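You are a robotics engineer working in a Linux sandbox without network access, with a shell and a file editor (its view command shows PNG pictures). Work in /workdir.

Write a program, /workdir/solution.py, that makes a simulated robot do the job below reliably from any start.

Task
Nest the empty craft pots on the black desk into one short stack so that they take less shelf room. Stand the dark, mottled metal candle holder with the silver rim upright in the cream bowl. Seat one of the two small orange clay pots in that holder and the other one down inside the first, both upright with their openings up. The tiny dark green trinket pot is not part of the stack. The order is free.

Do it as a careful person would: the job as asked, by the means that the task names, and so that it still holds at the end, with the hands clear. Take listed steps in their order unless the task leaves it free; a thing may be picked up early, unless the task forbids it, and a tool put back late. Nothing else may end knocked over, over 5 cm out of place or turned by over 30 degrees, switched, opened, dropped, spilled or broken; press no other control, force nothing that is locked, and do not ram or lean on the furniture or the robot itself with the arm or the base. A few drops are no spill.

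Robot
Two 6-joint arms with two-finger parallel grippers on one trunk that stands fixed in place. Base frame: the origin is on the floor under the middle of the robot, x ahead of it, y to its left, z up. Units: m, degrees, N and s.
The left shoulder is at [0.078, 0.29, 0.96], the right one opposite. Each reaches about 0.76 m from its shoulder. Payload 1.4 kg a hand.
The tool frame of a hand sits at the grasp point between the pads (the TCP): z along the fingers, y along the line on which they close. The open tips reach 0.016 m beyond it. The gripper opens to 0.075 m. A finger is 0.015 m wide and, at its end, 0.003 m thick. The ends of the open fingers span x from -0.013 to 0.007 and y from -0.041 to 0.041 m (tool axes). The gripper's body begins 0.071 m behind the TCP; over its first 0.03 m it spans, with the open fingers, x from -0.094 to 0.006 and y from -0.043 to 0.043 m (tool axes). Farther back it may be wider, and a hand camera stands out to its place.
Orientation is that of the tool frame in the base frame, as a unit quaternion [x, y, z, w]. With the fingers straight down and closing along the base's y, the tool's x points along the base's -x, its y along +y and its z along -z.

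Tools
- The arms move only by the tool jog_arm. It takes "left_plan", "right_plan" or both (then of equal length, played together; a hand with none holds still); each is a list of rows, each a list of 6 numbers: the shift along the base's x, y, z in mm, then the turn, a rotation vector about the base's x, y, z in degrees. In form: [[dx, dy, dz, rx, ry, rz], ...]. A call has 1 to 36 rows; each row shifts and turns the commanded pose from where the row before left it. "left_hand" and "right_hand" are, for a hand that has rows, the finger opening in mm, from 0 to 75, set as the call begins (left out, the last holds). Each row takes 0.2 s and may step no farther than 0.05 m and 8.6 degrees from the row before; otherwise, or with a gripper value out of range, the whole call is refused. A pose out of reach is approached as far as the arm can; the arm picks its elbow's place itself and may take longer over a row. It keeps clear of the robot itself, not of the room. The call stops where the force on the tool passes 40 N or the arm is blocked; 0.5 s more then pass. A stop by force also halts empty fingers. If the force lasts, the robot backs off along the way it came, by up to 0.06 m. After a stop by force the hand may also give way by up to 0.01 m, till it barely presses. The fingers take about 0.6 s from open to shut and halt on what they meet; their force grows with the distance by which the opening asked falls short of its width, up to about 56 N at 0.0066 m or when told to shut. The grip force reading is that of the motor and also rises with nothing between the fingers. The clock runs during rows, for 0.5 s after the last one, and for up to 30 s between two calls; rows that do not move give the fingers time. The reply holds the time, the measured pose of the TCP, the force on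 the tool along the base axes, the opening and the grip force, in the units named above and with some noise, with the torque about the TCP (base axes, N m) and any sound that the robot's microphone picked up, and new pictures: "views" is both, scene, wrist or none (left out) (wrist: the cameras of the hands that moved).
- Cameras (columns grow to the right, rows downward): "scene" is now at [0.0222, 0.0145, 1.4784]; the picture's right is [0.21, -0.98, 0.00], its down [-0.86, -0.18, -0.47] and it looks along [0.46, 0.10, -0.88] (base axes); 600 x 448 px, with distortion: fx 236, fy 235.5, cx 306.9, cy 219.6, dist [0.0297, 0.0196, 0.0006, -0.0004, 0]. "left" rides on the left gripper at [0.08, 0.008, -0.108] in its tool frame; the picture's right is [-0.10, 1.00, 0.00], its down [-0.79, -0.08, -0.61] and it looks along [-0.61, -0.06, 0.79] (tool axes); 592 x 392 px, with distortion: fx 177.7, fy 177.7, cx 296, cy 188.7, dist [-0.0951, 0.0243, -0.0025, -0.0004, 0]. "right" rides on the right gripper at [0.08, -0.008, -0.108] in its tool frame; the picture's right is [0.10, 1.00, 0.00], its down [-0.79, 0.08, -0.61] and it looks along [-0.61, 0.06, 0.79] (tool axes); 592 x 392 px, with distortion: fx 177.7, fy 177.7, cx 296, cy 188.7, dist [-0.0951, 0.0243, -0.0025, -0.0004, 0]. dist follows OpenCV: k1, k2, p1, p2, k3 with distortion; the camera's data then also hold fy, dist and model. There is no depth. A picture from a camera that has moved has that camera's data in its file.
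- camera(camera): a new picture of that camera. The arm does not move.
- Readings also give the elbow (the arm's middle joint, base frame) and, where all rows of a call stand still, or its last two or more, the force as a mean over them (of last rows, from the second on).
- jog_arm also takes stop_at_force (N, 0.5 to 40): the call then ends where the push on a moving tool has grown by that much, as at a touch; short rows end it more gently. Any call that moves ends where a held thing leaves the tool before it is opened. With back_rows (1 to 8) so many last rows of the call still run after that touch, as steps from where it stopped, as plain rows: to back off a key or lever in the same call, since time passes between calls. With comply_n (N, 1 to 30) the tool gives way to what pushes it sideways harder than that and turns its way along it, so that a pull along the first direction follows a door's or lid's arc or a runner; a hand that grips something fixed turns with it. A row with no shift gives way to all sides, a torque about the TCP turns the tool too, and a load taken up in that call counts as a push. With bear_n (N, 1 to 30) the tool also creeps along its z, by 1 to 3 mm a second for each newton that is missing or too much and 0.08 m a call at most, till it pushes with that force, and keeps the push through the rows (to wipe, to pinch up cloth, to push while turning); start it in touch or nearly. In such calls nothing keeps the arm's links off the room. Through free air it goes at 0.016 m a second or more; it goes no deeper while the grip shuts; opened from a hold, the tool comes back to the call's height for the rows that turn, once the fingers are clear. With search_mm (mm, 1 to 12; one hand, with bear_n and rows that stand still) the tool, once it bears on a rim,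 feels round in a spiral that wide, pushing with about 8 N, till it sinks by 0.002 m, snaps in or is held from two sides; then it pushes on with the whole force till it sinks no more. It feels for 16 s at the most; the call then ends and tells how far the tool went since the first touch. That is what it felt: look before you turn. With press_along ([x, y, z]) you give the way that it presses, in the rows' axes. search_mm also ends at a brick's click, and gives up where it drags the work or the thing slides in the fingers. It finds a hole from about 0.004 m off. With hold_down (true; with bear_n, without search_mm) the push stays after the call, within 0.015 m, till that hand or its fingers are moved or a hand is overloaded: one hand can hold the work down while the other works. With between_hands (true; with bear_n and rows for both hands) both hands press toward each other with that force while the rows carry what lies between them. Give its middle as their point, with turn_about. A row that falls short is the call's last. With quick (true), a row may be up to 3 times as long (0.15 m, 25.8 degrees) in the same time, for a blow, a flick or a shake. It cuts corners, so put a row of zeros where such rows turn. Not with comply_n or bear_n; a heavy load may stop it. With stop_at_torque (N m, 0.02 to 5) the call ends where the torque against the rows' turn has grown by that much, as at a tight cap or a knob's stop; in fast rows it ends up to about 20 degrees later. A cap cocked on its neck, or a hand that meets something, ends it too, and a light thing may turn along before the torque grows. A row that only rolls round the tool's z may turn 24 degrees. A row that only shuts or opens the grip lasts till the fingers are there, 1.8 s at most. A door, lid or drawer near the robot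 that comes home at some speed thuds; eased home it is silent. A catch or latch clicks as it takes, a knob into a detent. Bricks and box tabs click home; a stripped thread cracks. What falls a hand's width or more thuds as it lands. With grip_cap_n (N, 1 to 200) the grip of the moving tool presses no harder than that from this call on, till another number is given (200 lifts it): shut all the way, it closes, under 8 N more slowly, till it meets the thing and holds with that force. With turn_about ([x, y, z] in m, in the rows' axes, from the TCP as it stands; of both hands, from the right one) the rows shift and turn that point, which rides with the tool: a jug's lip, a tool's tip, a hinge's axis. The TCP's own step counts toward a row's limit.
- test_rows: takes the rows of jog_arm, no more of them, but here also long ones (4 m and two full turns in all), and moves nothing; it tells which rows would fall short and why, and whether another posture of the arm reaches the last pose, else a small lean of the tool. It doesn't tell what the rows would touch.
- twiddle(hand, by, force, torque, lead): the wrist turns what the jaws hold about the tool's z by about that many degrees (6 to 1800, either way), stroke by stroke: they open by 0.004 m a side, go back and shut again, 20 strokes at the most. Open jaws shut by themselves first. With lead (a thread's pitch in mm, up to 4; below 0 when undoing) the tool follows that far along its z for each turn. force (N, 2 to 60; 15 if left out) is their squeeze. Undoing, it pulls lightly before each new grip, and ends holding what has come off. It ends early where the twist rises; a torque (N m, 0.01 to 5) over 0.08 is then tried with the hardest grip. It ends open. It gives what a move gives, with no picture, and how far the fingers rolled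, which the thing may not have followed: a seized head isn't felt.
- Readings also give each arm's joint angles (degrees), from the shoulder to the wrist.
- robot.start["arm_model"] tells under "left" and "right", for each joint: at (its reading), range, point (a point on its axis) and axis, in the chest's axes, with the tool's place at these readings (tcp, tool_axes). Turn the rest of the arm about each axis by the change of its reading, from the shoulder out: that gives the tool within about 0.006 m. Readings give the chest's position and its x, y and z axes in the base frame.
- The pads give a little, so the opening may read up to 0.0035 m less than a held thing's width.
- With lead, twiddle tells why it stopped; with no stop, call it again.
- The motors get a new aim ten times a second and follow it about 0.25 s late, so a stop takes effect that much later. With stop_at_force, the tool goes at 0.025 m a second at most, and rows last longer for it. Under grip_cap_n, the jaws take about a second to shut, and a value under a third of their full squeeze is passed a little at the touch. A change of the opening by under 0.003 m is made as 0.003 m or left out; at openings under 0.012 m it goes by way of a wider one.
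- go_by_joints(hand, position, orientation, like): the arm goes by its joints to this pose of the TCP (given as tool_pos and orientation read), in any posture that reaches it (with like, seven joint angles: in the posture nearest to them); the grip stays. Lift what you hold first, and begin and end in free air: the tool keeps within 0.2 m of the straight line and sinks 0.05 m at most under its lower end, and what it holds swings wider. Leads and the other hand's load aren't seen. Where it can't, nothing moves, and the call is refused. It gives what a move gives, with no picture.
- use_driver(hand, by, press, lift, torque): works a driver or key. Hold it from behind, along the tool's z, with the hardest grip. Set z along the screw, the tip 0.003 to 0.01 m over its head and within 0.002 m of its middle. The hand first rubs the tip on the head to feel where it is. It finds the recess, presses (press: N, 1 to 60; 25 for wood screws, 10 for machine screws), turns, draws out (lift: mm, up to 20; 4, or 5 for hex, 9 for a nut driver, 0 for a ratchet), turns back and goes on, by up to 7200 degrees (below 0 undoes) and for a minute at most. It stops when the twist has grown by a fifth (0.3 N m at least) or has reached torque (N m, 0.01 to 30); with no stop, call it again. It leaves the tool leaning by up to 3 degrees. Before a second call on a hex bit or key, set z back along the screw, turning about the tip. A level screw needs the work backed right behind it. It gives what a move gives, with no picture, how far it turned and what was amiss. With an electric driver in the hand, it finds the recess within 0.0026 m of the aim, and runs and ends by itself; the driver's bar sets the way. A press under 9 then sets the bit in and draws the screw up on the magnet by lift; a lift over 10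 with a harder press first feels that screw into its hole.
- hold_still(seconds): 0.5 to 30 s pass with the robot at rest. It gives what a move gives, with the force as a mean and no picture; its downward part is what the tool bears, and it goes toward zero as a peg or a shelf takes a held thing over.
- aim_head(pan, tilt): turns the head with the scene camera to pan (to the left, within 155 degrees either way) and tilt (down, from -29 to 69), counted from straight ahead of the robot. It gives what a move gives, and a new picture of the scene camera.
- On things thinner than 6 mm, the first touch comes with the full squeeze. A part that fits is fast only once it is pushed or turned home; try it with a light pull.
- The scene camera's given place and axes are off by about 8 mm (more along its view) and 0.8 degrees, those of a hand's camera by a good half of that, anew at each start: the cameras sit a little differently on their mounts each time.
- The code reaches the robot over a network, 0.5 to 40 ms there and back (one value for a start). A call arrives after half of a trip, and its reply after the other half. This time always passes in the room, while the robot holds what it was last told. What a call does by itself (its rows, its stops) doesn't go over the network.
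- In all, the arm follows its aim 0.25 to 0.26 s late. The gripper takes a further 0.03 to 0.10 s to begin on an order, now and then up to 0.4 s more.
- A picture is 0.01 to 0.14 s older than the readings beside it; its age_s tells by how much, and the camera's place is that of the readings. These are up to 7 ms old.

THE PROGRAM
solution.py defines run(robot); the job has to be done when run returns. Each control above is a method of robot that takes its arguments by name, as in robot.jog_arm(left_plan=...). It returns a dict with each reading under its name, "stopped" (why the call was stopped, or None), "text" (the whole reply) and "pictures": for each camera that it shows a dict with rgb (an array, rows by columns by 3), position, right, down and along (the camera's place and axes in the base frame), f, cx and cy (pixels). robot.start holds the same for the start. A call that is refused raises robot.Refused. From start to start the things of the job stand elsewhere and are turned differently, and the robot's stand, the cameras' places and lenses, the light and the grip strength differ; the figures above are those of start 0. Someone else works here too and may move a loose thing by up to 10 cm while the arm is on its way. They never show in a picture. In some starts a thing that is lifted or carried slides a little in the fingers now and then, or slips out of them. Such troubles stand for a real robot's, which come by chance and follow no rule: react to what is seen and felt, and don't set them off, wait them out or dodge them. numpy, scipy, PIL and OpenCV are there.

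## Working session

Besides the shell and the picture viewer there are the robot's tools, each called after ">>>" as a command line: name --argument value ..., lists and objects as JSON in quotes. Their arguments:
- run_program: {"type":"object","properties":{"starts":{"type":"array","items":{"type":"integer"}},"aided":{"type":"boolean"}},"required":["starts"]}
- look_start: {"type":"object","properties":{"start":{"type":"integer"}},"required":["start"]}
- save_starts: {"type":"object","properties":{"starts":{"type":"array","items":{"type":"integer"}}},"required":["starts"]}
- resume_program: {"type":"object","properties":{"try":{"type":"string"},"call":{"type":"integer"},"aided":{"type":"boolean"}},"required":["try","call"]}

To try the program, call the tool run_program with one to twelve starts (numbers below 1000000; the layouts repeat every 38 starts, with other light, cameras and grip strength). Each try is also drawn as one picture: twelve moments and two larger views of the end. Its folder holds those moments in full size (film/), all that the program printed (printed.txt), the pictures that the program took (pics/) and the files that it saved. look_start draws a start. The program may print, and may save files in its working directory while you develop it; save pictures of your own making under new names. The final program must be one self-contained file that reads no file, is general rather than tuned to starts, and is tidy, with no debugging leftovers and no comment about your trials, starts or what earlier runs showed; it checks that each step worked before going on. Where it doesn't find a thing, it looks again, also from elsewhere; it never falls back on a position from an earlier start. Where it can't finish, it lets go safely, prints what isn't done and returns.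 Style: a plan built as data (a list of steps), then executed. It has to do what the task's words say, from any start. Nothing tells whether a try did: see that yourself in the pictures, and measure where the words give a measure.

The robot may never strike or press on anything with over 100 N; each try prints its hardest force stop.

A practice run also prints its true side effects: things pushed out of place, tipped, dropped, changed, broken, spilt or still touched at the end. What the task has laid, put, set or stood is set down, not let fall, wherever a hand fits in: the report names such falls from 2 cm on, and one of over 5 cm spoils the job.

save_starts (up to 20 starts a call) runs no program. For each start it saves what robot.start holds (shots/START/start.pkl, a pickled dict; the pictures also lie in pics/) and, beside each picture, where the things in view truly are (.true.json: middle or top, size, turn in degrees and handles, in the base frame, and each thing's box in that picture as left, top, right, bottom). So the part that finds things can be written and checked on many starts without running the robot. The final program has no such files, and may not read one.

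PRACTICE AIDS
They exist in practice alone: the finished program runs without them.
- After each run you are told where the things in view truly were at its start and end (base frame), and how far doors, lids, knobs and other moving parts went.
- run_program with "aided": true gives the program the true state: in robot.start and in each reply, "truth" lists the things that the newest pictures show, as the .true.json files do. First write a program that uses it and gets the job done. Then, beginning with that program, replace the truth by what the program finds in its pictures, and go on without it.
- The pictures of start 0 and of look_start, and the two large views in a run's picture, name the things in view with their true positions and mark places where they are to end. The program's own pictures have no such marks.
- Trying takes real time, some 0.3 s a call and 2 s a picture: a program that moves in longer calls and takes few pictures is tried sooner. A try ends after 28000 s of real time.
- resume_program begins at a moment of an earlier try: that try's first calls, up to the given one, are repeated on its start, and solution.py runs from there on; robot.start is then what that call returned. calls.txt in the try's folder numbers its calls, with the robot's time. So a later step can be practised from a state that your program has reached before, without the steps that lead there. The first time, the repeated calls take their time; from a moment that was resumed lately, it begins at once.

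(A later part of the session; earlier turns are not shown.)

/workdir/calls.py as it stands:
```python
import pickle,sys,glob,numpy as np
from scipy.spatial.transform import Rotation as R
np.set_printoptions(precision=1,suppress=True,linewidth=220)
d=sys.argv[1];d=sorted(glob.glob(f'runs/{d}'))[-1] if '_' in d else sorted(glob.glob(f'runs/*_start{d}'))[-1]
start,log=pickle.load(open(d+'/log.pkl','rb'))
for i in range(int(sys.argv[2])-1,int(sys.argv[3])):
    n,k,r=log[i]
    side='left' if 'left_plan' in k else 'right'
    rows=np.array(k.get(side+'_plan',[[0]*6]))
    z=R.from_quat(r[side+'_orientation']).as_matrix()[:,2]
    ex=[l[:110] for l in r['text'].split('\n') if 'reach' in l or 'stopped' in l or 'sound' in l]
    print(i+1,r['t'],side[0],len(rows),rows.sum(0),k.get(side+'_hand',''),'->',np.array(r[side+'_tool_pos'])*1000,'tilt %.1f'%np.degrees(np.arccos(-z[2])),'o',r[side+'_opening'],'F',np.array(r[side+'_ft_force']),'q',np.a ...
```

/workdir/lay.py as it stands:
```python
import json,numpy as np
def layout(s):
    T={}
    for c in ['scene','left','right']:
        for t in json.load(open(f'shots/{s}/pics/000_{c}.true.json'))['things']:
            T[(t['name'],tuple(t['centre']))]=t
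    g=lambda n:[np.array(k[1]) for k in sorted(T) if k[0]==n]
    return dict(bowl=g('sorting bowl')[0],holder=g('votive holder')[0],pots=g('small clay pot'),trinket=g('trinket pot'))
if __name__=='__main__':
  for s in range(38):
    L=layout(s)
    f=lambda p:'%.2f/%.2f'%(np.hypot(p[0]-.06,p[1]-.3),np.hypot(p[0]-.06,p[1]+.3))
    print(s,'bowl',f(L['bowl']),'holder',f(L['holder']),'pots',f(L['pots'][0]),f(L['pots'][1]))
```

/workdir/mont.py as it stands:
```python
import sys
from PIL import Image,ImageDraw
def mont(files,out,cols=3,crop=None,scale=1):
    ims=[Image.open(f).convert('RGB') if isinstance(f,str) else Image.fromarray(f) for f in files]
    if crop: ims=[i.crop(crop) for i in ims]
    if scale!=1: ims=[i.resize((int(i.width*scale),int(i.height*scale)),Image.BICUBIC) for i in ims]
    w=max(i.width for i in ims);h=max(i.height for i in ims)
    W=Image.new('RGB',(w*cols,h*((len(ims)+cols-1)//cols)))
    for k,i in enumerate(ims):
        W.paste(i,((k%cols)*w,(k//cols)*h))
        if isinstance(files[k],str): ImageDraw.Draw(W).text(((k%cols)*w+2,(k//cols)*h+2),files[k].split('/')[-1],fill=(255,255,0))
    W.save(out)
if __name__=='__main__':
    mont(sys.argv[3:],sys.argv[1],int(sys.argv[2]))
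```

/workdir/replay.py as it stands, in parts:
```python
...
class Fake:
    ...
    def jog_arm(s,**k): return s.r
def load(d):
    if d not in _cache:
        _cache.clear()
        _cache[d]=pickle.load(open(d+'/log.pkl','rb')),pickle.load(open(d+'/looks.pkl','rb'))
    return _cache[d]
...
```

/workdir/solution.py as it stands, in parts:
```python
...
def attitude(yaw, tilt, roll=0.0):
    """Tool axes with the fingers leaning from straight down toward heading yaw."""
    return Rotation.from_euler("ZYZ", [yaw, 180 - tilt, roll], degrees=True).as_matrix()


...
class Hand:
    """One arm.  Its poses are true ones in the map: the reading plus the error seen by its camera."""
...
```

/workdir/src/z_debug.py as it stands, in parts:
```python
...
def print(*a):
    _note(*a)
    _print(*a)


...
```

```bash
cd /workdir && python3 - <<'E'
import cv2,glob,numpy as np
rows=[]
for d,pics in (("025_start246",["023_right","027_right","031_right"]),):
    print(d, sorted(p.split('/')[-1] for p in glob.glob(f'runs/{d}/pics/*png'))[:16])
for d in ("025_start240","025_start241"):
    print(d, [p.split('/')[-1][:-4] for p in sorted(glob.glob(f'runs/{d}/pics/*png'))[:42]])
E
python3 calls.py 026_start246 18 48 | cut -c1-230
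```

```text
025_start246 ['000_left.png', '000_right.png', '000_scene.png', '004_left.png', '006_left.png', '012_right.png', '014_right.png', '017_scene.png', '020_right.png', '023_right.png', '027_right.png', '031_right.png', '048_scene.png', '050_right.png', '052_right.png', '055_right.png']
025_start240 ['000_left', '000_right', '000_scene', '004_left', '006_left', '012_right', '014_right', '017_scene', '020_right', '023_right', '028_right', '037_right', '040_right', '044_right', '053_right', '058_right', '061_right', '064_right', '070_right', '092_scene', '094_right', '095_right', '098_right', '100_right', '105_left', '107_left', '112_right', '116_right', '120_right', '131_scene', '133_right', '134_right', '136_right', '139_right', '143_left', '145_left', '148_scene', '150_right', '151_right', '153_right', '156_right', '159_left']
025_start241 ['000_left', '000_right', '000_scene', '004_left', '006_left', '012_right', '014_right', '017_scene', '020_right', '023_right', '026_right', '027_right', '033_scene', '036_right', '037_right', '039_right', '042_right', '046_left', '049_left', '054_right', '057_right', '065_right', '068_right', '083_scene', '085_right', '086_right', '089_right', '091_right', '095_left', '097_left', '102_right', '104_scene', '106_right', '107_right', '109_right', '112_right', '114_right', '117_right', '121_left', '123_left', '125_scene', '127_right']
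18 61.7 r 7 [ -2.1  -1.2 -46.4  -1.5   0.9  -0.3]  -> [ 729.5 -199.7  836.2] tilt 48.8 o 0.0601 F [-3.2 -1.3  2.9] q [64.2 58.3  8.8 92.6] []
19 62.7 r 2 [-3.6  1.  -9.2 -0.7  0.7  0.1]  -> [ 726.  -199.4  824.5] tilt 47.9 o 0.0601 F [ 1.7 -0.1  0.6] q [64.9 59.1  8.2 93.1] []
20 63.4 r 1 [0. 0. 0. 0. 0. 0.]  -> [ 725.9 -199.4  824.4] tilt 47.9 o 0.0601 F [ 1.  -0.7  1.9] q [64.9 59.1  8.2 93.1] []
21 64.9 r 4 [  1.    0.9 -24.1  -0.2   0.5  -0.2]  -> [ 722.5 -198.   794. ] tilt 46.3 o 0.0601 F [-7.8 -2.3  1.1] q [68.2 58.6  7.  93.2] []
22 65.8 r 2 [ 3.6  0.2  0.   0.4 -0.9 -0.2]  -> [ 729.6 -196.6  799.5] tilt 47.9 o 0.0601 F [0.7 0.5 0.6] q [69.  57.   6.1 93.5] []
23 66.8 r 2 [-2.8 -1.1  0.   0.2  0.5 -0.1]  -> [ 726.7 -197.6  794.8] tilt 47.3 o 0.0601 F [ 2.  -0.4  0.1] q [69.  57.7  6.1 93.5] []
24 68.1 r 4 [ 18.1   2.8 -17.   -0.   -0.    0. ]  -> [ 744.5 -194.1  783.5] tilt 47.6 o 0.0601 F [-16.3  -4.5   3.3] q [76.1 46.  10.3 93.5] []
25 68.8 r 1 [0. 0. 0. 0. 0. 0.]  -> [ 744.7 -194.6  783.9] tilt 47.8 o 0.0601 F [-8.7 -2.3  2.2] q [76.1 46.  10.3 93.4] []
26 70.5 r 4 [0. 0. 0. 0. 0. 0.] 21.998293986431037 -> [ 748.4 -193.6  789.1] tilt 48.8 o 0.022 F [2.  0.5 1.1] q [76.1 45.4  9.8 93.5] []
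27 71.4 r 2 [ 0.   0.  -4.2  0.   0.   0. ]  -> [ 748.8 -194.   788.7] tilt 48.9 o 0.022 F [-0.6  0.2  2.5] q [76.2 45.4  9.6 93.5] []
28 73.7 r 9 [-29.   -5.9  -0.6  -0.2   0.3   0.1]  -> [ 712.5 -201.6  761.5] tilt 46.2 o 0.022 F [ 6.8  1.2 -2.2] q [69.8 63.7  0.4 93.6] []
29 75.2 r 4 [0. 0. 0. 0. 0. 0.] 13.0 -> [ 712.6 -201.6  761.7] tilt 46.2 o 0.013 F [ 6.9  2.1 -2.8] q [69.7 63.7  0.3 93.5] []
30 76.4 r 3 [-6.3 -1.  -1.9  0.   0.   0. ]  -> [ 705.6 -202.8  758.2] tilt 45.8 o 0.013 F [ 6.4  1.2 -1.5] q [68.7 66.6 -1.  93.5] []
31 78.5 r 7 [0. 0. 0. 0. 0. 0.] 0.0 -> [ 717.7 -200.6  785. ] tilt 49.8 o 0.0019 F [-1.5 -0.6  1.1] q [67.  66.5 -3.2 93.9] []
32 80.9 r 9 [ 0.   0.  62.2  0.  -0.   0. ]  -> [ 700.7 -204.4  807.3] tilt 44.2 o 0.0019 F [ 2.8  0.7 -2.7] q [61.7 67.1  7.1 93.8] []
33 81.8 r 2 [ 2.7  0.8 11.7  0.3 -0.9  0.1]  -> [ 701.3 -203.   817.2] tilt 44.5 o 0.0019 F [ 3.   0.1 -3.5] q [60.6 67.1  7.9 93.4] []
34 82.7 r 2 [ 3.3  0.5 11.5  0.2 -1.1  0. ]  -> [ 703.8 -203.3  826.7] tilt 45.3 o 0.0019 F [-1.2 -0.2 -2.6] q [59.9 66.8  8.  93.4] []
35 83.7 r 2 [ 3.5  0.9 11.4  0.2 -1.1  0.1]  -> [ 707.6 -202.2  836.2] tilt 46.2 o 0.0019 F [ 0.7 -0.8 -4.1] q [59.4 65.9  8.5 93.4] []
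36 84.4 r 1 [0. 0. 0. 0. 0. 0.]  -> [ 707.6 -202.2  836.3] tilt 46.2 o 0.0019 F [ 0.  -0.2 -3.5] q [59.4 65.9  8.5 93.4] []
37 90.5 r 27 [-352.1  191.5   29.4  -20.4   42.3   36.4]  -> [365.1  -8.6 886. ] tilt 1.4 o 0.0019 F [ 2.6  2.4 -1.2] q [34.6 80.7 63.6 89. ] []
38 91.3 r 1 [0. 0. 0. 0. 0. 0.]  -> [365.1  -8.6 886.1] tilt 1.4 o 0.0019 F [ 2.9  2.8 -1.3] q [34.6 80.7 63.6 89. ] []
39 92.7 r 4 [ -0.1   0.9 -30.1  -1.2   1.9   0. ]  -> [364.7  -7.2 865.4] tilt 1.6 o 0.0019 F [-1.5 -3.1 -0.8] q [37.1 81.2 61.9 88.4] []
40 93.7 r 2 [ -4.   -1.2 -11.2  -1.    0.9   0.1]  -> [363.   -8.2 857.2] tilt 2.0 o 0.0019 F [-0.7 -1.9  0.2] q [38.2 81.5 61.5 88.3] []
41 94.6 r 2 [ -4.9  -1.  -10.9  -0.9   0.8   0.1]  -> [358.6  -9.1 845.1] tilt 3.0 o 0.0019 F [-1.5 -2.1 -0.2] q [39.3 82.4 60.8 88.3] []
42 95.5 r 2 [-1.5 -0.3 -1.  -0.1  0.1 -0.1]  -> [356.8 -10.6 842.5] tilt 3.3 o 0.0019 F [ 0.9 -0.1  0.5] q [39.3 83.1 60.4 88.3] []
43 96.2 r 1 [0. 0. 0. 0. 0. 0.]  -> [356.7 -10.6 842.5] tilt 3.3 o 0.0019 F [ 0.6 -0.1  1.2] q [39.3 83.1 60.4 88.3] []
44 97.3 r 2 [ 0.2 -0.4 -6.4 -0.2  0.9 -0. ]  -> [355.9 -10.4 839. ] tilt 3.7 o 0.0019 F [-0.5 -1.   0.2] q [39.6 83.3 60.1 87.8] []
45 98.7 r 4 [  0.   0. -15.   0.   0.   0.]  -> [356.1 -10.5 822.4] tilt 3.8 o 0.0019 F [0.  0.1 0.7] q [41.1 84.8 57.2 87.8] []
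46 99.8 r 3 [ 0.  0. -7.  0.  0.  0.]  -> [355.9 -10.2 817.1] tilt 3.7 o 0.0019 F [-0.3  0.1  1.7] q [41.5 85.4 56.1 87.8] []
47 100.9 r 3 [ 0.  0. -7.  0.  0.  0.]  -> [356.8  -9.4 812.7] tilt 3.6 o 0.0019 F [-0.4 -0.4  2.2] q [42.  85.6 55.3 87.8] []
48 101.8 r 2 [ 0.  0. -3.  0.  0.  0.]  -> [357.6  -8.7 811.7] tilt 3.4 o 0.0019 F [-0.6 -0.5  2.7] q [42.1 85.7 54.8 87.8] []
```

```bash
cd /workdir && cat tplan.py | head -40; ls shots | wc -l; python3 - <<'E'
import pickle,numpy as np,glob,json
import solution as S
class R: pass
r=R(); r.start=pickle.load(open('shots/0/start.pkl','rb'))
m=r.start['arm_model']['right']
print({k:np.round(v,3).tolist() if k!='tool_axes' else 0 for k,v in m.items() if k in('range','at','point')})
h=S.Hand(r,'right'); print(h.base)
rad=np.arange(0.5,0.85,0.001)
for roll in (0,30,60,90):
    out=[]
    for tilt in (20,30,40,50,55,60,70,80,90):
        best=0
        for yaw in (-10,-5,0,5,10):
            pos=np.c_[h.base[0]+rad,np.full(len(rad),h.base[1]),np.full(len(rad),0.792)]
            room=h.room(pos,np.repeat(S.attitude(yaw,tilt,roll)[None],len(rad),0))
            if (room>0).any(): best=max(best,rad[room>0].max())
        out.append(f"{tilt}:{best:.3f}")
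    print('roll',roll,*out)
L=[]
for s in range(38):
    f=glob.glob(f'shots/{s}/pics/*scene*.true.json')
    T=json.load(open(f[0])); T=T if isinstance(T,list) else T.get('things',T)
    d=lambda p:min(np.hypot(p[0]-0.078,abs(p[1])-0.29),9)
    e={}
    for t in T:
        if t['name'] in('votive holder','sorting bowl','small clay pot'): e.setdefault(t['name'][:2],[]).append(round(d(t['centre']),3))
    L.append((e.get('vo',[0])[0],s,e.get('so'),e.get('sm')))
for l in sorted(L)[::-1][:20]: print(l)
E
```

```text
import pickle,sys,time,numpy as np
exec(''.join(open(f'src/{f}.py').read() for f in ('a_vision','b_hand','c_plan','d_job')))
from lay import layout
class R: pass
def mk(s):
    r=R();r.start=pickle.load(open(f'shots/{s}/start.pkl','rb'))
    j=Job(r);L=layout(s)
    f=lambda p:np.r_[p[:2],DESK]
    j.bowl.pos=f(L['bowl']);j.holder.pos=f(L['holder'])
    for p,q in zip(j.pots,L['pots']):p.pos=f(q)
    j.things=[j.bowl,j.holder]+j.pots+[Thing('trinket',TRINKET,f(t)) for t in L['trinket']]
    j.home=j.bowl.pos;j.spots=j.desk_spots(View(r.start['pictures']['scene']))
    return j
def show(steps): return "; ".join(f"{s.thing.name.split()[-1]}>{s.base.name.split()[-1] if s.base else np.round(s.spot[:2] * 100).astype(int)} {s.hand.side[0]}{angle(s.way.take.rot[:, 2], -UP):.0f}{'N' if s.way.haul else ''}" for s in steps)
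if __name__=='__main__':
  for s in (map(int,sys.argv[1:]) if sys.argv[1:] else range(38)):
    j=mk(s)
    t=time.time()
    try: steps=j.plan()
    except Setback as e: print(s,e,len(j.spots)); continue
    print(s,f"{time.time()-t:.0f}s {rehearse(steps,j.hands,j.things):.1f}",show(steps),flush=True)
38
{'at': [-26.36, 5.75, 0.0, 91.24, 83.33, 90.66, -26.47], 'range': [[-148.0, 173.0], [-88.0, 118.0], [0.0, 0.0], [2.0, 175.0], [-88.0, 88.0], [2.0, 178.0], [-118.0, 118.0]], 'point': [[0.06, -0.3, -0.041], [0.078, -0.309, 0.0], [0.078, -0.309, 0.0], [0.102, -0.321, 0.263], [0.326, -0.432, 0.292], [0.361, -0.449, 0.218], [0.325, -0.432, 0.183]]}
[ 0.1 -0.3  1. ]
roll 0 20:0.571 30:0.613 40:0.654 50:0.691 55:0.707 60:0.721 70:0.744 80:0.758 90:0.761
roll 30 20:0.580 30:0.622 40:0.661 50:0.697 55:0.712 60:0.726 70:0.748 80:0.759 90:0.761
roll 60 20:0.598 30:0.639 40:0.677 50:0.710 55:0.724 60:0.736 70:0.754 80:0.762 90:0.759
roll 90 20:0.620 30:0.660 40:0.695 50:0.725 55:0.737 60:0.747 70:0.759 80:0.762 90:0.753
(np.float64(0.749), 3, [np.float64(0.671)], [np.float64(0.544), np.float64(0.58)])
(np.float64(0.744), 19, [np.float64(0.672)], [np.float64(0.551), np.float64(0.524)])
(np.float64(0.739), 10, [np.float64(0.682)], [np.float64(0.619), np.float64(0.543)])
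(np.float64(0.737), 12, [np.float64(0.664)], [np.float64(0.605), np.float64(0.59)])
(np.float64(0.709), 18, [np.float64(0.616)], [np.float64(0.572), np.float64(0.531)])
(np.float64(0.705), 11, [np.float64(0.483)], [np.float64(0.537), np.float64(0.327)])
(np.float64(0.687), 13, [np.float64(0.521)], [np.float64(0.444), np.float64(0.313)])
(np.float64(0.67), 4, [np.float64(0.687)], [np.float64(0.537), np.float64(0.38)])
(np.float64(0.646), 15, [np.float64(0.597)], [np.float64(0.497), np.float64(0.352)])
(np.float64(0.632), 0, [np.float64(0.472)], [np.float64(0.531), np.float64(0.303)])
(np.float64(0.62), 5, [np.float64(0.629)], [np.float64(0.424), np.float64(0.45)])
(np.float64(0.603), 25, [np.float64(0.593)], [np.float64(0.419), np.float64(0.43)])
(np.float64(0.597), 31, [np.float64(0.683)], [np.float64(0.518), np.float64(0.397)])
(np.float64(0.594), 35, [np.float64(0.682)], [np.float64(0.501), np.float64(0.56)])
(np.float64(0.594), 24, [np.float64(0.61)], [np.float64(0.549), np.float64(0.465)])
(np.float64(0.562), 29, [np.float64(0.671)], [np.float64(0.527), np.float64(0.458)])
(np.float64(0.555), 1, [np.float64(0.551)], [np.float64(0.53), np.float64(0.373)])
(np.float64(0.553), 21, [np.float64(0.621)], [np.float64(0.452), np.float64(0.362)])
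(np.float64(0.538), 9, [np.float64(0.545)], [np.float64(0.442), np.float64(0.382)])
(np.float64(0.537), 37, [np.float64(0.679)], [np.float64(0.398), np.float64(0.534)])
```

```bash
cd /workdir && sed -n 14,42p runs/025_start246/calls.txt | tr '\n' ';'; echo; cat > solution.py <<'E'
import numpy as np
from scipy.spatial.transform import Rotation
def run(robot):
    r = robot.start
    for k in range(2):
        z = Rotation.from_quat(r["right_orientation"]).as_matrix()[:, 2]
        print(r["t"], r["right_tool_pos"], round(np.degrees(np.arccos(-z[2])), 1), r["right_opening"], r["right_ft_force"],
              [(t["centre"], t["tilt"]) for t in r.get("truth", []) if "holder" in t["name"]])
        if k == 0:
            r = robot.jog_arm(right_plan=[[0] * 6], views="both")
E
python3 - <<'E'
import json,glob
for f in sorted(glob.glob('/workdir/runs/025_start246/pics/0[23]*right.json')): print(f[-14:],{k:v for k,v in json.load(open(f)).items() if k in('position','t','along','age_s')})
E
```

```text
14 44.0 s jog_arm;15 44.7 s jog_arm;16 52.4 s jog_arm;17 53.2 s jog_arm;18 55.2 s jog_arm;19 56.1 s jog_arm;20 57.1 s jog_arm;21 57.8 s jog_arm;22 59.2 s jog_arm;23 60.6 s jog_arm;24 61.3 s jog_arm;25 62.3 s jog_arm;26 64.0 s jog_arm;27 66.4 s jog_arm;28 67.7 s jog_arm;29 68.8 s jog_arm;30 71.0 s jog_arm;31 72.7 s jog_arm;32 74.6 s jog_arm;33 75.7 s jog_arm;34 78.4 s jog_arm;35 79.3 s jog_arm;36 84.3 s jog_arm;37 85.3 s aim_head;38 90.1 s jog_arm;39 90.8 s jog_arm;40 91.7 s jog_arm;41 95.8 s jog_arm;42 96.6 s jog_arm;
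020_right.json {'position': [0.5802, -0.1342, 0.9409], 'along': [0.7468, -0.4986, -0.4401], 'age_s': 0.052}
023_right.json {'position': [0.668, -0.2914, 0.9509], 'along': [0.4364, 0.7027, -0.562], 'age_s': 0.04}
027_right.json {'position': [0.6679, -0.2882, 0.9077], 'along': [0.4169, 0.6863, -0.5959], 'age_s': 0.043}
031_right.json {'position': [0.6864, -0.2823, 0.8624], 'along': [0.4209, 0.6805, -0.5997], 'age_s': 0.056}
```

>>> resume_program --try "025_start246" --call 25 --aided true

```text
start 246: the program ran to its end; ended at 63 s after 1 calls; force stops 0; side effects: none; picture: runs/027_start246/film.png
truly, at the start (base frame, m): votive holder middle [0.78, -0.193, 0.771], turned -55.0 degrees; sorting bowl middle [0.676, 0.144, 0.762], turned 44.0 degrees; small clay pot middle [0.605, -0.068, 0.763], turned -28.0 degrees; small clay pot middle [0.528, 0.008, 0.763], turned 67.0 degrees; trinket pot lid middle [0.571, 0.25, 0.781], turned -45.0 degrees; trinket pot middle [0.571, 0.25, 0.757], turned -45.0 degrees
truly, at the end (base frame, m): votive holder middle [0.78, -0.193, 0.771], turned -55.0 degrees; sorting bowl middle [0.676, 0.144, 0.762], turned 44.0 degrees; small clay pot middle [0.605, -0.068, 0.763], turned -28.0 degrees; small clay pot middle [0.528, 0.008, 0.763], turned 67.0 degrees; trinket pot lid middle [0.571, 0.25, 0.781], turned -45.0 degrees
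62.3 [0.7457, -0.1936, 0.7825] 46.9 0.0595 [2.0, 0.1, -0.6] [([0.78, -0.193, 0.771], 0)]
63.0 [0.7455, -0.1932, 0.7822] 46.8 0.0595 [-5.2, -1.7, 2.6] [([0.78, -0.193, 0.771], 0)]
```

>>> resume_program --try "025_start246" --call 26 --aided true

```text
start 246: the program ran to its end; ended at 65 s after 1 calls; force stops 0; side effects: votive is still touched; picture: runs/028_start246/film.png
truly, at the start (base frame, m): votive holder middle [0.78, -0.193, 0.771], turned -55.0 degrees; sorting bowl middle [0.676, 0.144, 0.762], turned 44.0 degrees; small clay pot middle [0.605, -0.068, 0.763], turned -28.0 degrees; small clay pot middle [0.528, 0.008, 0.763], turned 67.0 degrees; trinket pot lid middle [0.571, 0.25, 0.781], turned -45.0 degrees; trinket pot middle [0.571, 0.25, 0.757], turned -45.0 degrees
truly, at the end (base frame, m): votive holder middle [0.787, -0.178, 0.783], turned -36.0 degrees; sorting bowl middle [0.676, 0.144, 0.762], turned 44.0 degrees; small clay pot middle [0.605, -0.068, 0.763], turned -28.0 degrees; small clay pot middle [0.528, 0.008, 0.763], turned 67.0 degrees; trinket pot lid middle [0.571, 0.25, 0.781], turned -45.0 degrees
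64.0 [0.7499, -0.1925, 0.7876] 48.4 0.0217 [-1.9, -1.1, 1.0] [([0.787, -0.178, 0.783], 21)]
64.8 [0.7499, -0.1925, 0.7876] 48.4 0.0217 [-1.7, -0.4, 0.5] [([0.787, -0.178, 0.783], 21)]
```

>>> resume_program --try "025_start246" --call 27 --aided true

```text
start 246: the program ran to its end; ended at 67 s after 1 calls; force stops 0; side effects: votive tipped; votive is still touched; picture: runs/029_start246/film.png
truly, at the start (base frame, m): votive holder middle [0.78, -0.193, 0.771], turned -55.0 degrees; sorting bowl middle [0.676, 0.144, 0.762], turned 44.0 degrees; small clay pot middle [0.605, -0.068, 0.763], turned -28.0 degrees; small clay pot middle [0.528, 0.008, 0.763], turned 67.0 degrees; trinket pot lid middle [0.571, 0.25, 0.781], turned -45.0 degrees; trinket pot middle [0.571, 0.25, 0.757], turned -45.0 degrees
truly, at the end (base frame, m): votive holder middle [0.738, -0.194, 0.785], turned -74.0 degrees; sorting bowl middle [0.676, 0.144, 0.762], turned 44.0 degrees; small clay pot middle [0.605, -0.068, 0.763], turned -28.0 degrees; small clay pot middle [0.528, 0.008, 0.763], turned 67.0 degrees; trinket pot lid middle [0.571, 0.25, 0.781], turned -45.0 degrees
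66.4 [0.7098, -0.2011, 0.7617] 44.9 0.0214 [7.6, 1.1, -3.2] [([0.738, -0.194, 0.785], 80)]
67.1 [0.7098, -0.2011, 0.7617] 44.9 0.0214 [6.9, 0.8, -2.6] [([0.738, -0.194, 0.785], 80)]
```

>>> resume_program --try "025_start246" --call 29 --aided true

```text
start 246: the program ran to its end; ended at 70 s after 1 calls; force stops 0; side effects: votive tipped; votive is still touched; picture: runs/030_start246/film.png
truly, at the start (base frame, m): votive holder middle [0.78, -0.193, 0.771], turned -55.0 degrees; sorting bowl middle [0.676, 0.144, 0.762], turned 44.0 degrees; small clay pot middle [0.605, -0.068, 0.763], turned -28.0 degrees; small clay pot middle [0.528, 0.008, 0.763], turned 67.0 degrees; trinket pot lid middle [0.571, 0.25, 0.781], turned -45.0 degrees; trinket pot middle [0.571, 0.25, 0.757], turned -45.0 degrees
truly, at the end (base frame, m): votive holder middle [0.736, -0.211, 0.782], turned -82.0 degrees; sorting bowl middle [0.676, 0.144, 0.762], turned 44.0 degrees; small clay pot middle [0.605, -0.068, 0.763], turned -28.0 degrees; small clay pot middle [0.528, 0.008, 0.763], turned 67.0 degrees; trinket pot lid middle [0.571, 0.25, 0.781], turned -45.0 degrees
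68.8 [0.7021, -0.2025, 0.7584] 44.9 0.0127 [7.3, 1.0, -3.3] [([0.736, -0.211, 0.782], 89)]
69.6 [0.702, -0.2025, 0.7584] 44.9 0.0127 [6.5, 0.7, -2.7] [([0.736, -0.211, 0.782], 89)]
```

>>> resume_program --try "025_start246" --call 30 --aided true

```text
start 246: the program ran to its end; ended at 72 s after 1 calls; force stops 0; side effects: votive tipped; picture: runs/031_start246/film.png
truly, at the start (base frame, m): votive holder middle [0.78, -0.193, 0.771], turned -55.0 degrees; sorting bowl middle [0.676, 0.144, 0.762], turned 44.0 degrees; small clay pot middle [0.605, -0.068, 0.763], turned -28.0 degrees; small clay pot middle [0.528, 0.008, 0.763], turned 67.0 degrees; trinket pot lid middle [0.571, 0.25, 0.781], turned -45.0 degrees; trinket pot middle [0.571, 0.25, 0.757], turned -45.0 degrees
truly, at the end (base frame, m): votive holder middle [0.78, 0.076, 0.781], turned -112.0 degrees; sorting bowl middle [0.676, 0.144, 0.762], turned 44.0 degrees; small clay pot middle [0.605, -0.068, 0.763], turned -28.0 degrees; small clay pot middle [0.528, 0.008, 0.763], turned 67.0 degrees; trinket pot lid middle [0.571, 0.25, 0.781], turned -45.0 degrees
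71.0 [0.7022, -0.2029, 0.7583] 44.8 0.0 [4.5, 0.3, -2.7] [([0.783, 0.079, 0.781], 91)]
71.7 [0.7021, -0.2025, 0.7583] 44.8 0.0 [1.8, 0.0, -2.6] [([0.78, 0.075, 0.781], 93)]
```

```bash
cd /workdir && ls runs/025_start251/pics | grep png | tail -22 | tr '\n' ' '; python3 - <<'E'
import glob
from mont import mont
f=[p for p in sorted(glob.glob('runs/025_start251/pics/*left.png'))][-7:]+['runs/025_start241/pics/068_right.png']
mont(f,'v/a.png',4,(140,10,450,290),1.25)
E
sed -n 118,150p runs/025_start251/calls.txt | tr '\n' ';'; echo;  sed -n 40,62p runs/025_start241/calls.txt | tr '\n' ';'
```

```text
121_right.png 126_left.png 130_left.png 140_left.png 148_left.png 150_left.png 153_left.png 165_left.png 170_left.png 171_left.png 174_scene.png 175_scene.png 176_scene.png 177_scene.png 178_scene.png 179_scene.png 180_scene.png 181_scene.png 182_scene.png 183_scene.png 184_scene.png 185_scene.png 118 166.5 s jog_arm;119 167.4 s jog_arm;120 170.0 s jog_arm;121 172.5 s jog_arm;122 173.4 s jog_arm;123 174.1 s jog_arm;124 178.1 s jog_arm;125 178.9 s jog_arm;126 180.2 s jog_arm;127 181.2 s jog_arm;128 181.9 s jog_arm;129 183.1 s jog_arm;130 184.1 s jog_arm;131 185.4 s jog_arm;132 186.3 s jog_arm;133 187.2 s jog_arm;134 188.3 s jog_arm;135 189.5 s jog_arm;136 190.4 s jog_arm;137 191.3 s jog_arm;138 192.4 s jog_arm;139 193.2 s jog_arm;140 194.6 s jog_arm;141 197.7 s jog_arm;142 198.7 s jog_arm;143 199.4 s jog_arm;144 200.3 s jog_arm;145 205.7 s jog_arm;146 206.7 s aim_head;147 208.2 s aim_head;148 210.1 s aim_head;149 211.6 s aim_head;150 213.1 s aim_head;
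40 119.4 s jog_arm;41 127.1 s jog_arm;42 127.9 s jog_arm;43 130.0 s jog_arm;44 130.9 s jog_arm;45 131.8 s jog_arm;46 132.8 s jog_arm;47 133.7 s jog_arm;48 134.7 s jog_arm;49 135.4 s jog_arm;50 136.8 s jog_arm;51 138.2 s jog_arm;52 138.9 s jog_arm;53 140.0 s jog_arm;54 142.3 s jog_arm;55 143.2 s jog_arm;56 145.8 s jog_arm;57 147.7 s jog_arm;58 148.9 s jog_arm;59 150.3 s jog_arm;60 151.8 s jog_arm;61 155.0 s jog_arm;62 155.9 s jog_arm;
```

View /workdir/v/a.png

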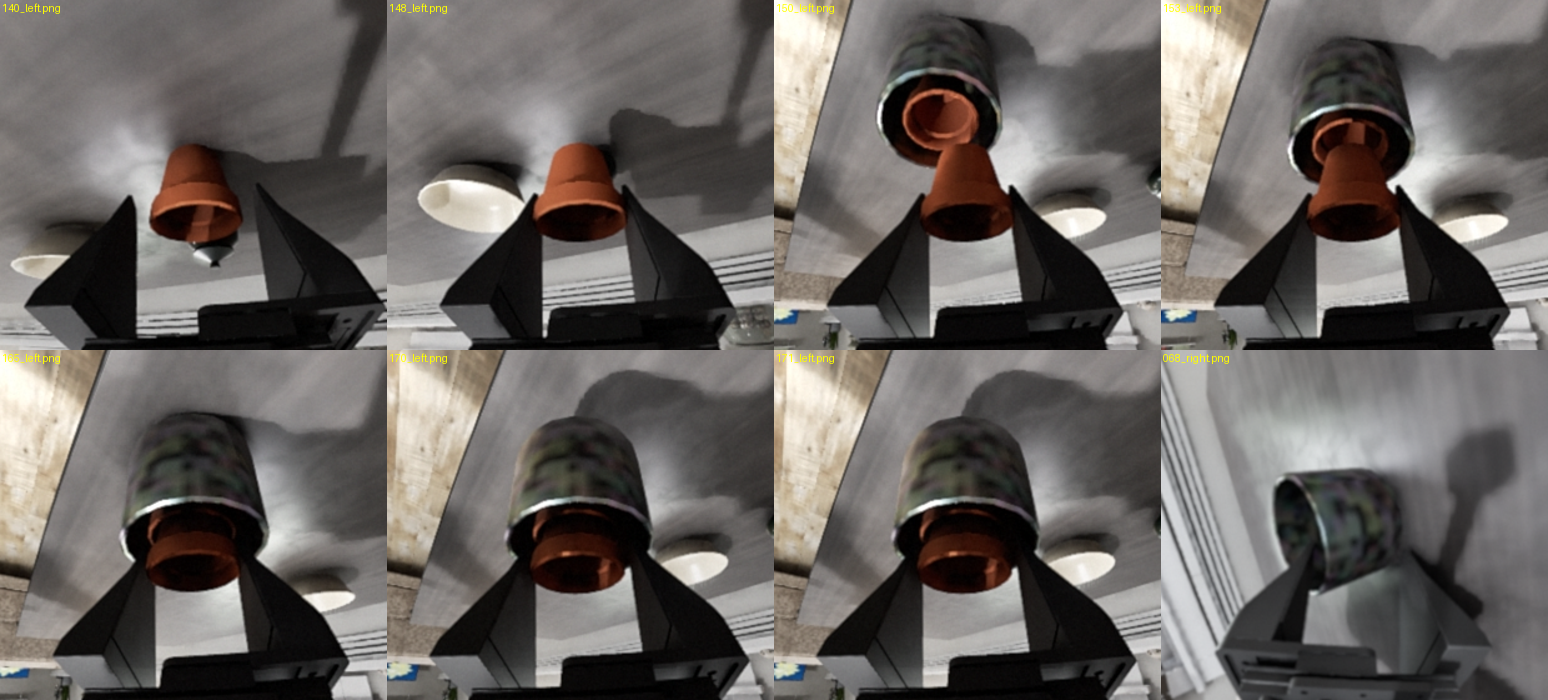

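```bash
cd /workdir && cat > solution.py <<'E'
import numpy as np
from scipy.spatial.transform import Rotation
def run(robot):
    r = robot.start
    side = "left" if r["left_tool_pos"][2] < r["right_tool_pos"][2] else "right"
    for k in range(1):
        z = Rotation.from_quat(r[side + "_orientation"]).as_matrix()[:, 2]
        r = robot.jog_arm(**{side + "_plan": [[0] * 6]}, views="both")
        print(r["t"], side, r[side + "_tool_pos"], round(np.degrees(np.arccos(-z[2])), 1), r[side + "_opening"], r[side + "_finger_force"], r[side + "_ft_force"],
              [(t["centre"], t["tilt"]) for t in r.get("truth", []) if "holder" in t["name"] or "clay" in t["name"]])
E
```

```text
(no output)
```

>>> resume_program --try "025_start251" --call 139 --aided true

```text
start 251: the program ran to its end; ended at 194 s after 1 calls; force stops 0; side effects: tower pots is still touched; picture: runs/032_start251/film.png
truly, at the start (base frame, m): votive holder middle [0.484, -0.293, 0.771], turned 81.0 degrees; sorting bowl middle [0.655, -0.043, 0.762], turned -105.0 degrees; small clay pot middle [0.468, -0.169, 0.763], turned 112.0 degrees; small clay pot middle [0.599, 0.125, 0.763], turned 180.0 degrees
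truly, at the end (base frame, m): votive holder middle [0.376, 0.01, 0.771], turned 131.0 degrees; sorting bowl middle [0.655, -0.043, 0.762], turned -105.0 degrees; small clay pot middle [0.379, 0.004, 0.767], turned 145.0 degrees; small clay pot middle [0.379, 0.005, 0.793], turned 154.0 degrees; trinket pot lid middle [0.68, 0.106, 0.781], turned -90.0 degrees; trinket pot middle [0.68, 0.106, 0.757], turned -90.0 degrees
193.9 left [0.3723, -0.0074, 0.8197] 32.9 0.0513 39.8 [-0.7, 0.2, 0.7] [([0.376, 0.01, 0.771], 0), ([0.379, 0.004, 0.767], 0), ([0.379, 0.005, 0.793], 1)]
```

>>> resume_program --try "025_start251" --call 140 --aided true

```text
start 251: the program ran to its end; ended at 195 s after 1 calls; force stops 0; side effects: votive is still touched; picture: runs/033_start251/film.png
truly, at the start (base frame, m): votive holder middle [0.484, -0.293, 0.771], turned 81.0 degrees; sorting bowl middle [0.655, -0.043, 0.762], turned -105.0 degrees; small clay pot middle [0.468, -0.169, 0.763], turned 112.0 degrees; small clay pot middle [0.599, 0.125, 0.763], turned 180.0 degrees
truly, at the end (base frame, m): votive holder middle [0.376, 0.009, 0.772], turned 131.0 degrees; sorting bowl middle [0.655, -0.043, 0.762], turned -105.0 degrees; small clay pot middle [0.379, 0.003, 0.768], turned 145.0 degrees; small clay pot middle [0.378, 0.004, 0.794], turned 154.0 degrees; trinket pot lid middle [0.68, 0.106, 0.781], turned -90.0 degrees; trinket pot middle [0.68, 0.106, 0.757], turned -90.0 degrees
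195.3 left [0.3723, -0.0073, 0.8197] 32.7 0.0597 0.0 [-0.8, 0.3, 0.9] [([0.376, 0.009, 0.772], 1), ([0.379, 0.003, 0.768], 1), ([0.378, 0.004, 0.794], 1)]
```

>>> resume_program --try "025_start241" --call 54 --aided true

```text
start 241: the program ran to its end; ended at 143 s after 1 calls; force stops 0; side effects: votive is still touched; picture: runs/034_start241/film.png
truly, at the start (base frame, m): votive holder middle [0.718, -0.04, 0.771], turned -153.0 degrees; sorting bowl middle [0.598, 0.324, 0.762], turned 139.0 degrees; small clay pot middle [0.423, -0.011, 0.763], turned 6.0 degrees; small clay pot middle [0.39, 0.309, 0.763], turned 50.0 degrees; trinket pot lid middle [0.46, 0.431, 0.781], turned -45.0 degrees; trinket pot middle [0.46, 0.431, 0.757], turned -45.0 degrees
truly, at the end (base frame, m): votive holder middle [0.775, -0.103, 0.782], turned -142.0 degrees; sorting bowl middle [0.598, 0.324, 0.762], turned 139.0 degrees; small clay pot middle [0.423, -0.011, 0.763], turned 6.0 degrees; small clay pot middle [0.39, 0.309, 0.763], turned 50.0 degrees; trinket pot lid middle [0.46, 0.431, 0.781], turned -45.0 degrees; trinket pot middle [0.46, 0.431, 0.757], turned -45.0 degrees
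143.1 right [0.7356, -0.1251, 0.7788] 50.7 0.0272 0.3 [-3.2, -1.3, 0.7] [([0.775, -0.103, 0.782], 19), ([0.423, -0.011, 0.763], 0), ([0.39, 0.309, 0.763], 0)]
```

>>> resume_program --try "025_start241" --call 58 --aided true

```text
start 241: the program ran to its end; ended at 150 s after 1 calls; force stops 0; side effects: votive tipped; votive is still touched; picture: runs/035_start241/film.png
truly, at the start (base frame, m): votive holder middle [0.718, -0.04, 0.771], turned -153.0 degrees; sorting bowl middle [0.598, 0.324, 0.762], turned 139.0 degrees; small clay pot middle [0.423, -0.011, 0.763], turned 6.0 degrees; small clay pot middle [0.39, 0.309, 0.763], turned 50.0 degrees; trinket pot lid middle [0.46, 0.431, 0.781], turned -45.0 degrees; trinket pot middle [0.46, 0.431, 0.757], turned -45.0 degrees
truly, at the end (base frame, m): votive holder middle [0.725, -0.123, 0.783], turned -104.0 degrees; sorting bowl middle [0.598, 0.324, 0.762], turned 139.0 degrees; small clay pot middle [0.423, -0.011, 0.763], turned 6.0 degrees; small clay pot middle [0.39, 0.309, 0.763], turned 50.0 degrees; trinket pot lid middle [0.46, 0.431, 0.781], turned -45.0 degrees; trinket pot middle [0.46, 0.431, 0.757], turned -45.0 degrees
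149.6 right [0.6943, -0.1378, 0.7488] 48.5 0.0131 0.0 [5.0, 1.9, -2.9] [([0.725, -0.123, 0.783], 86), ([0.423, -0.011, 0.763], 0), ([0.39, 0.309, 0.763], 0)]
```

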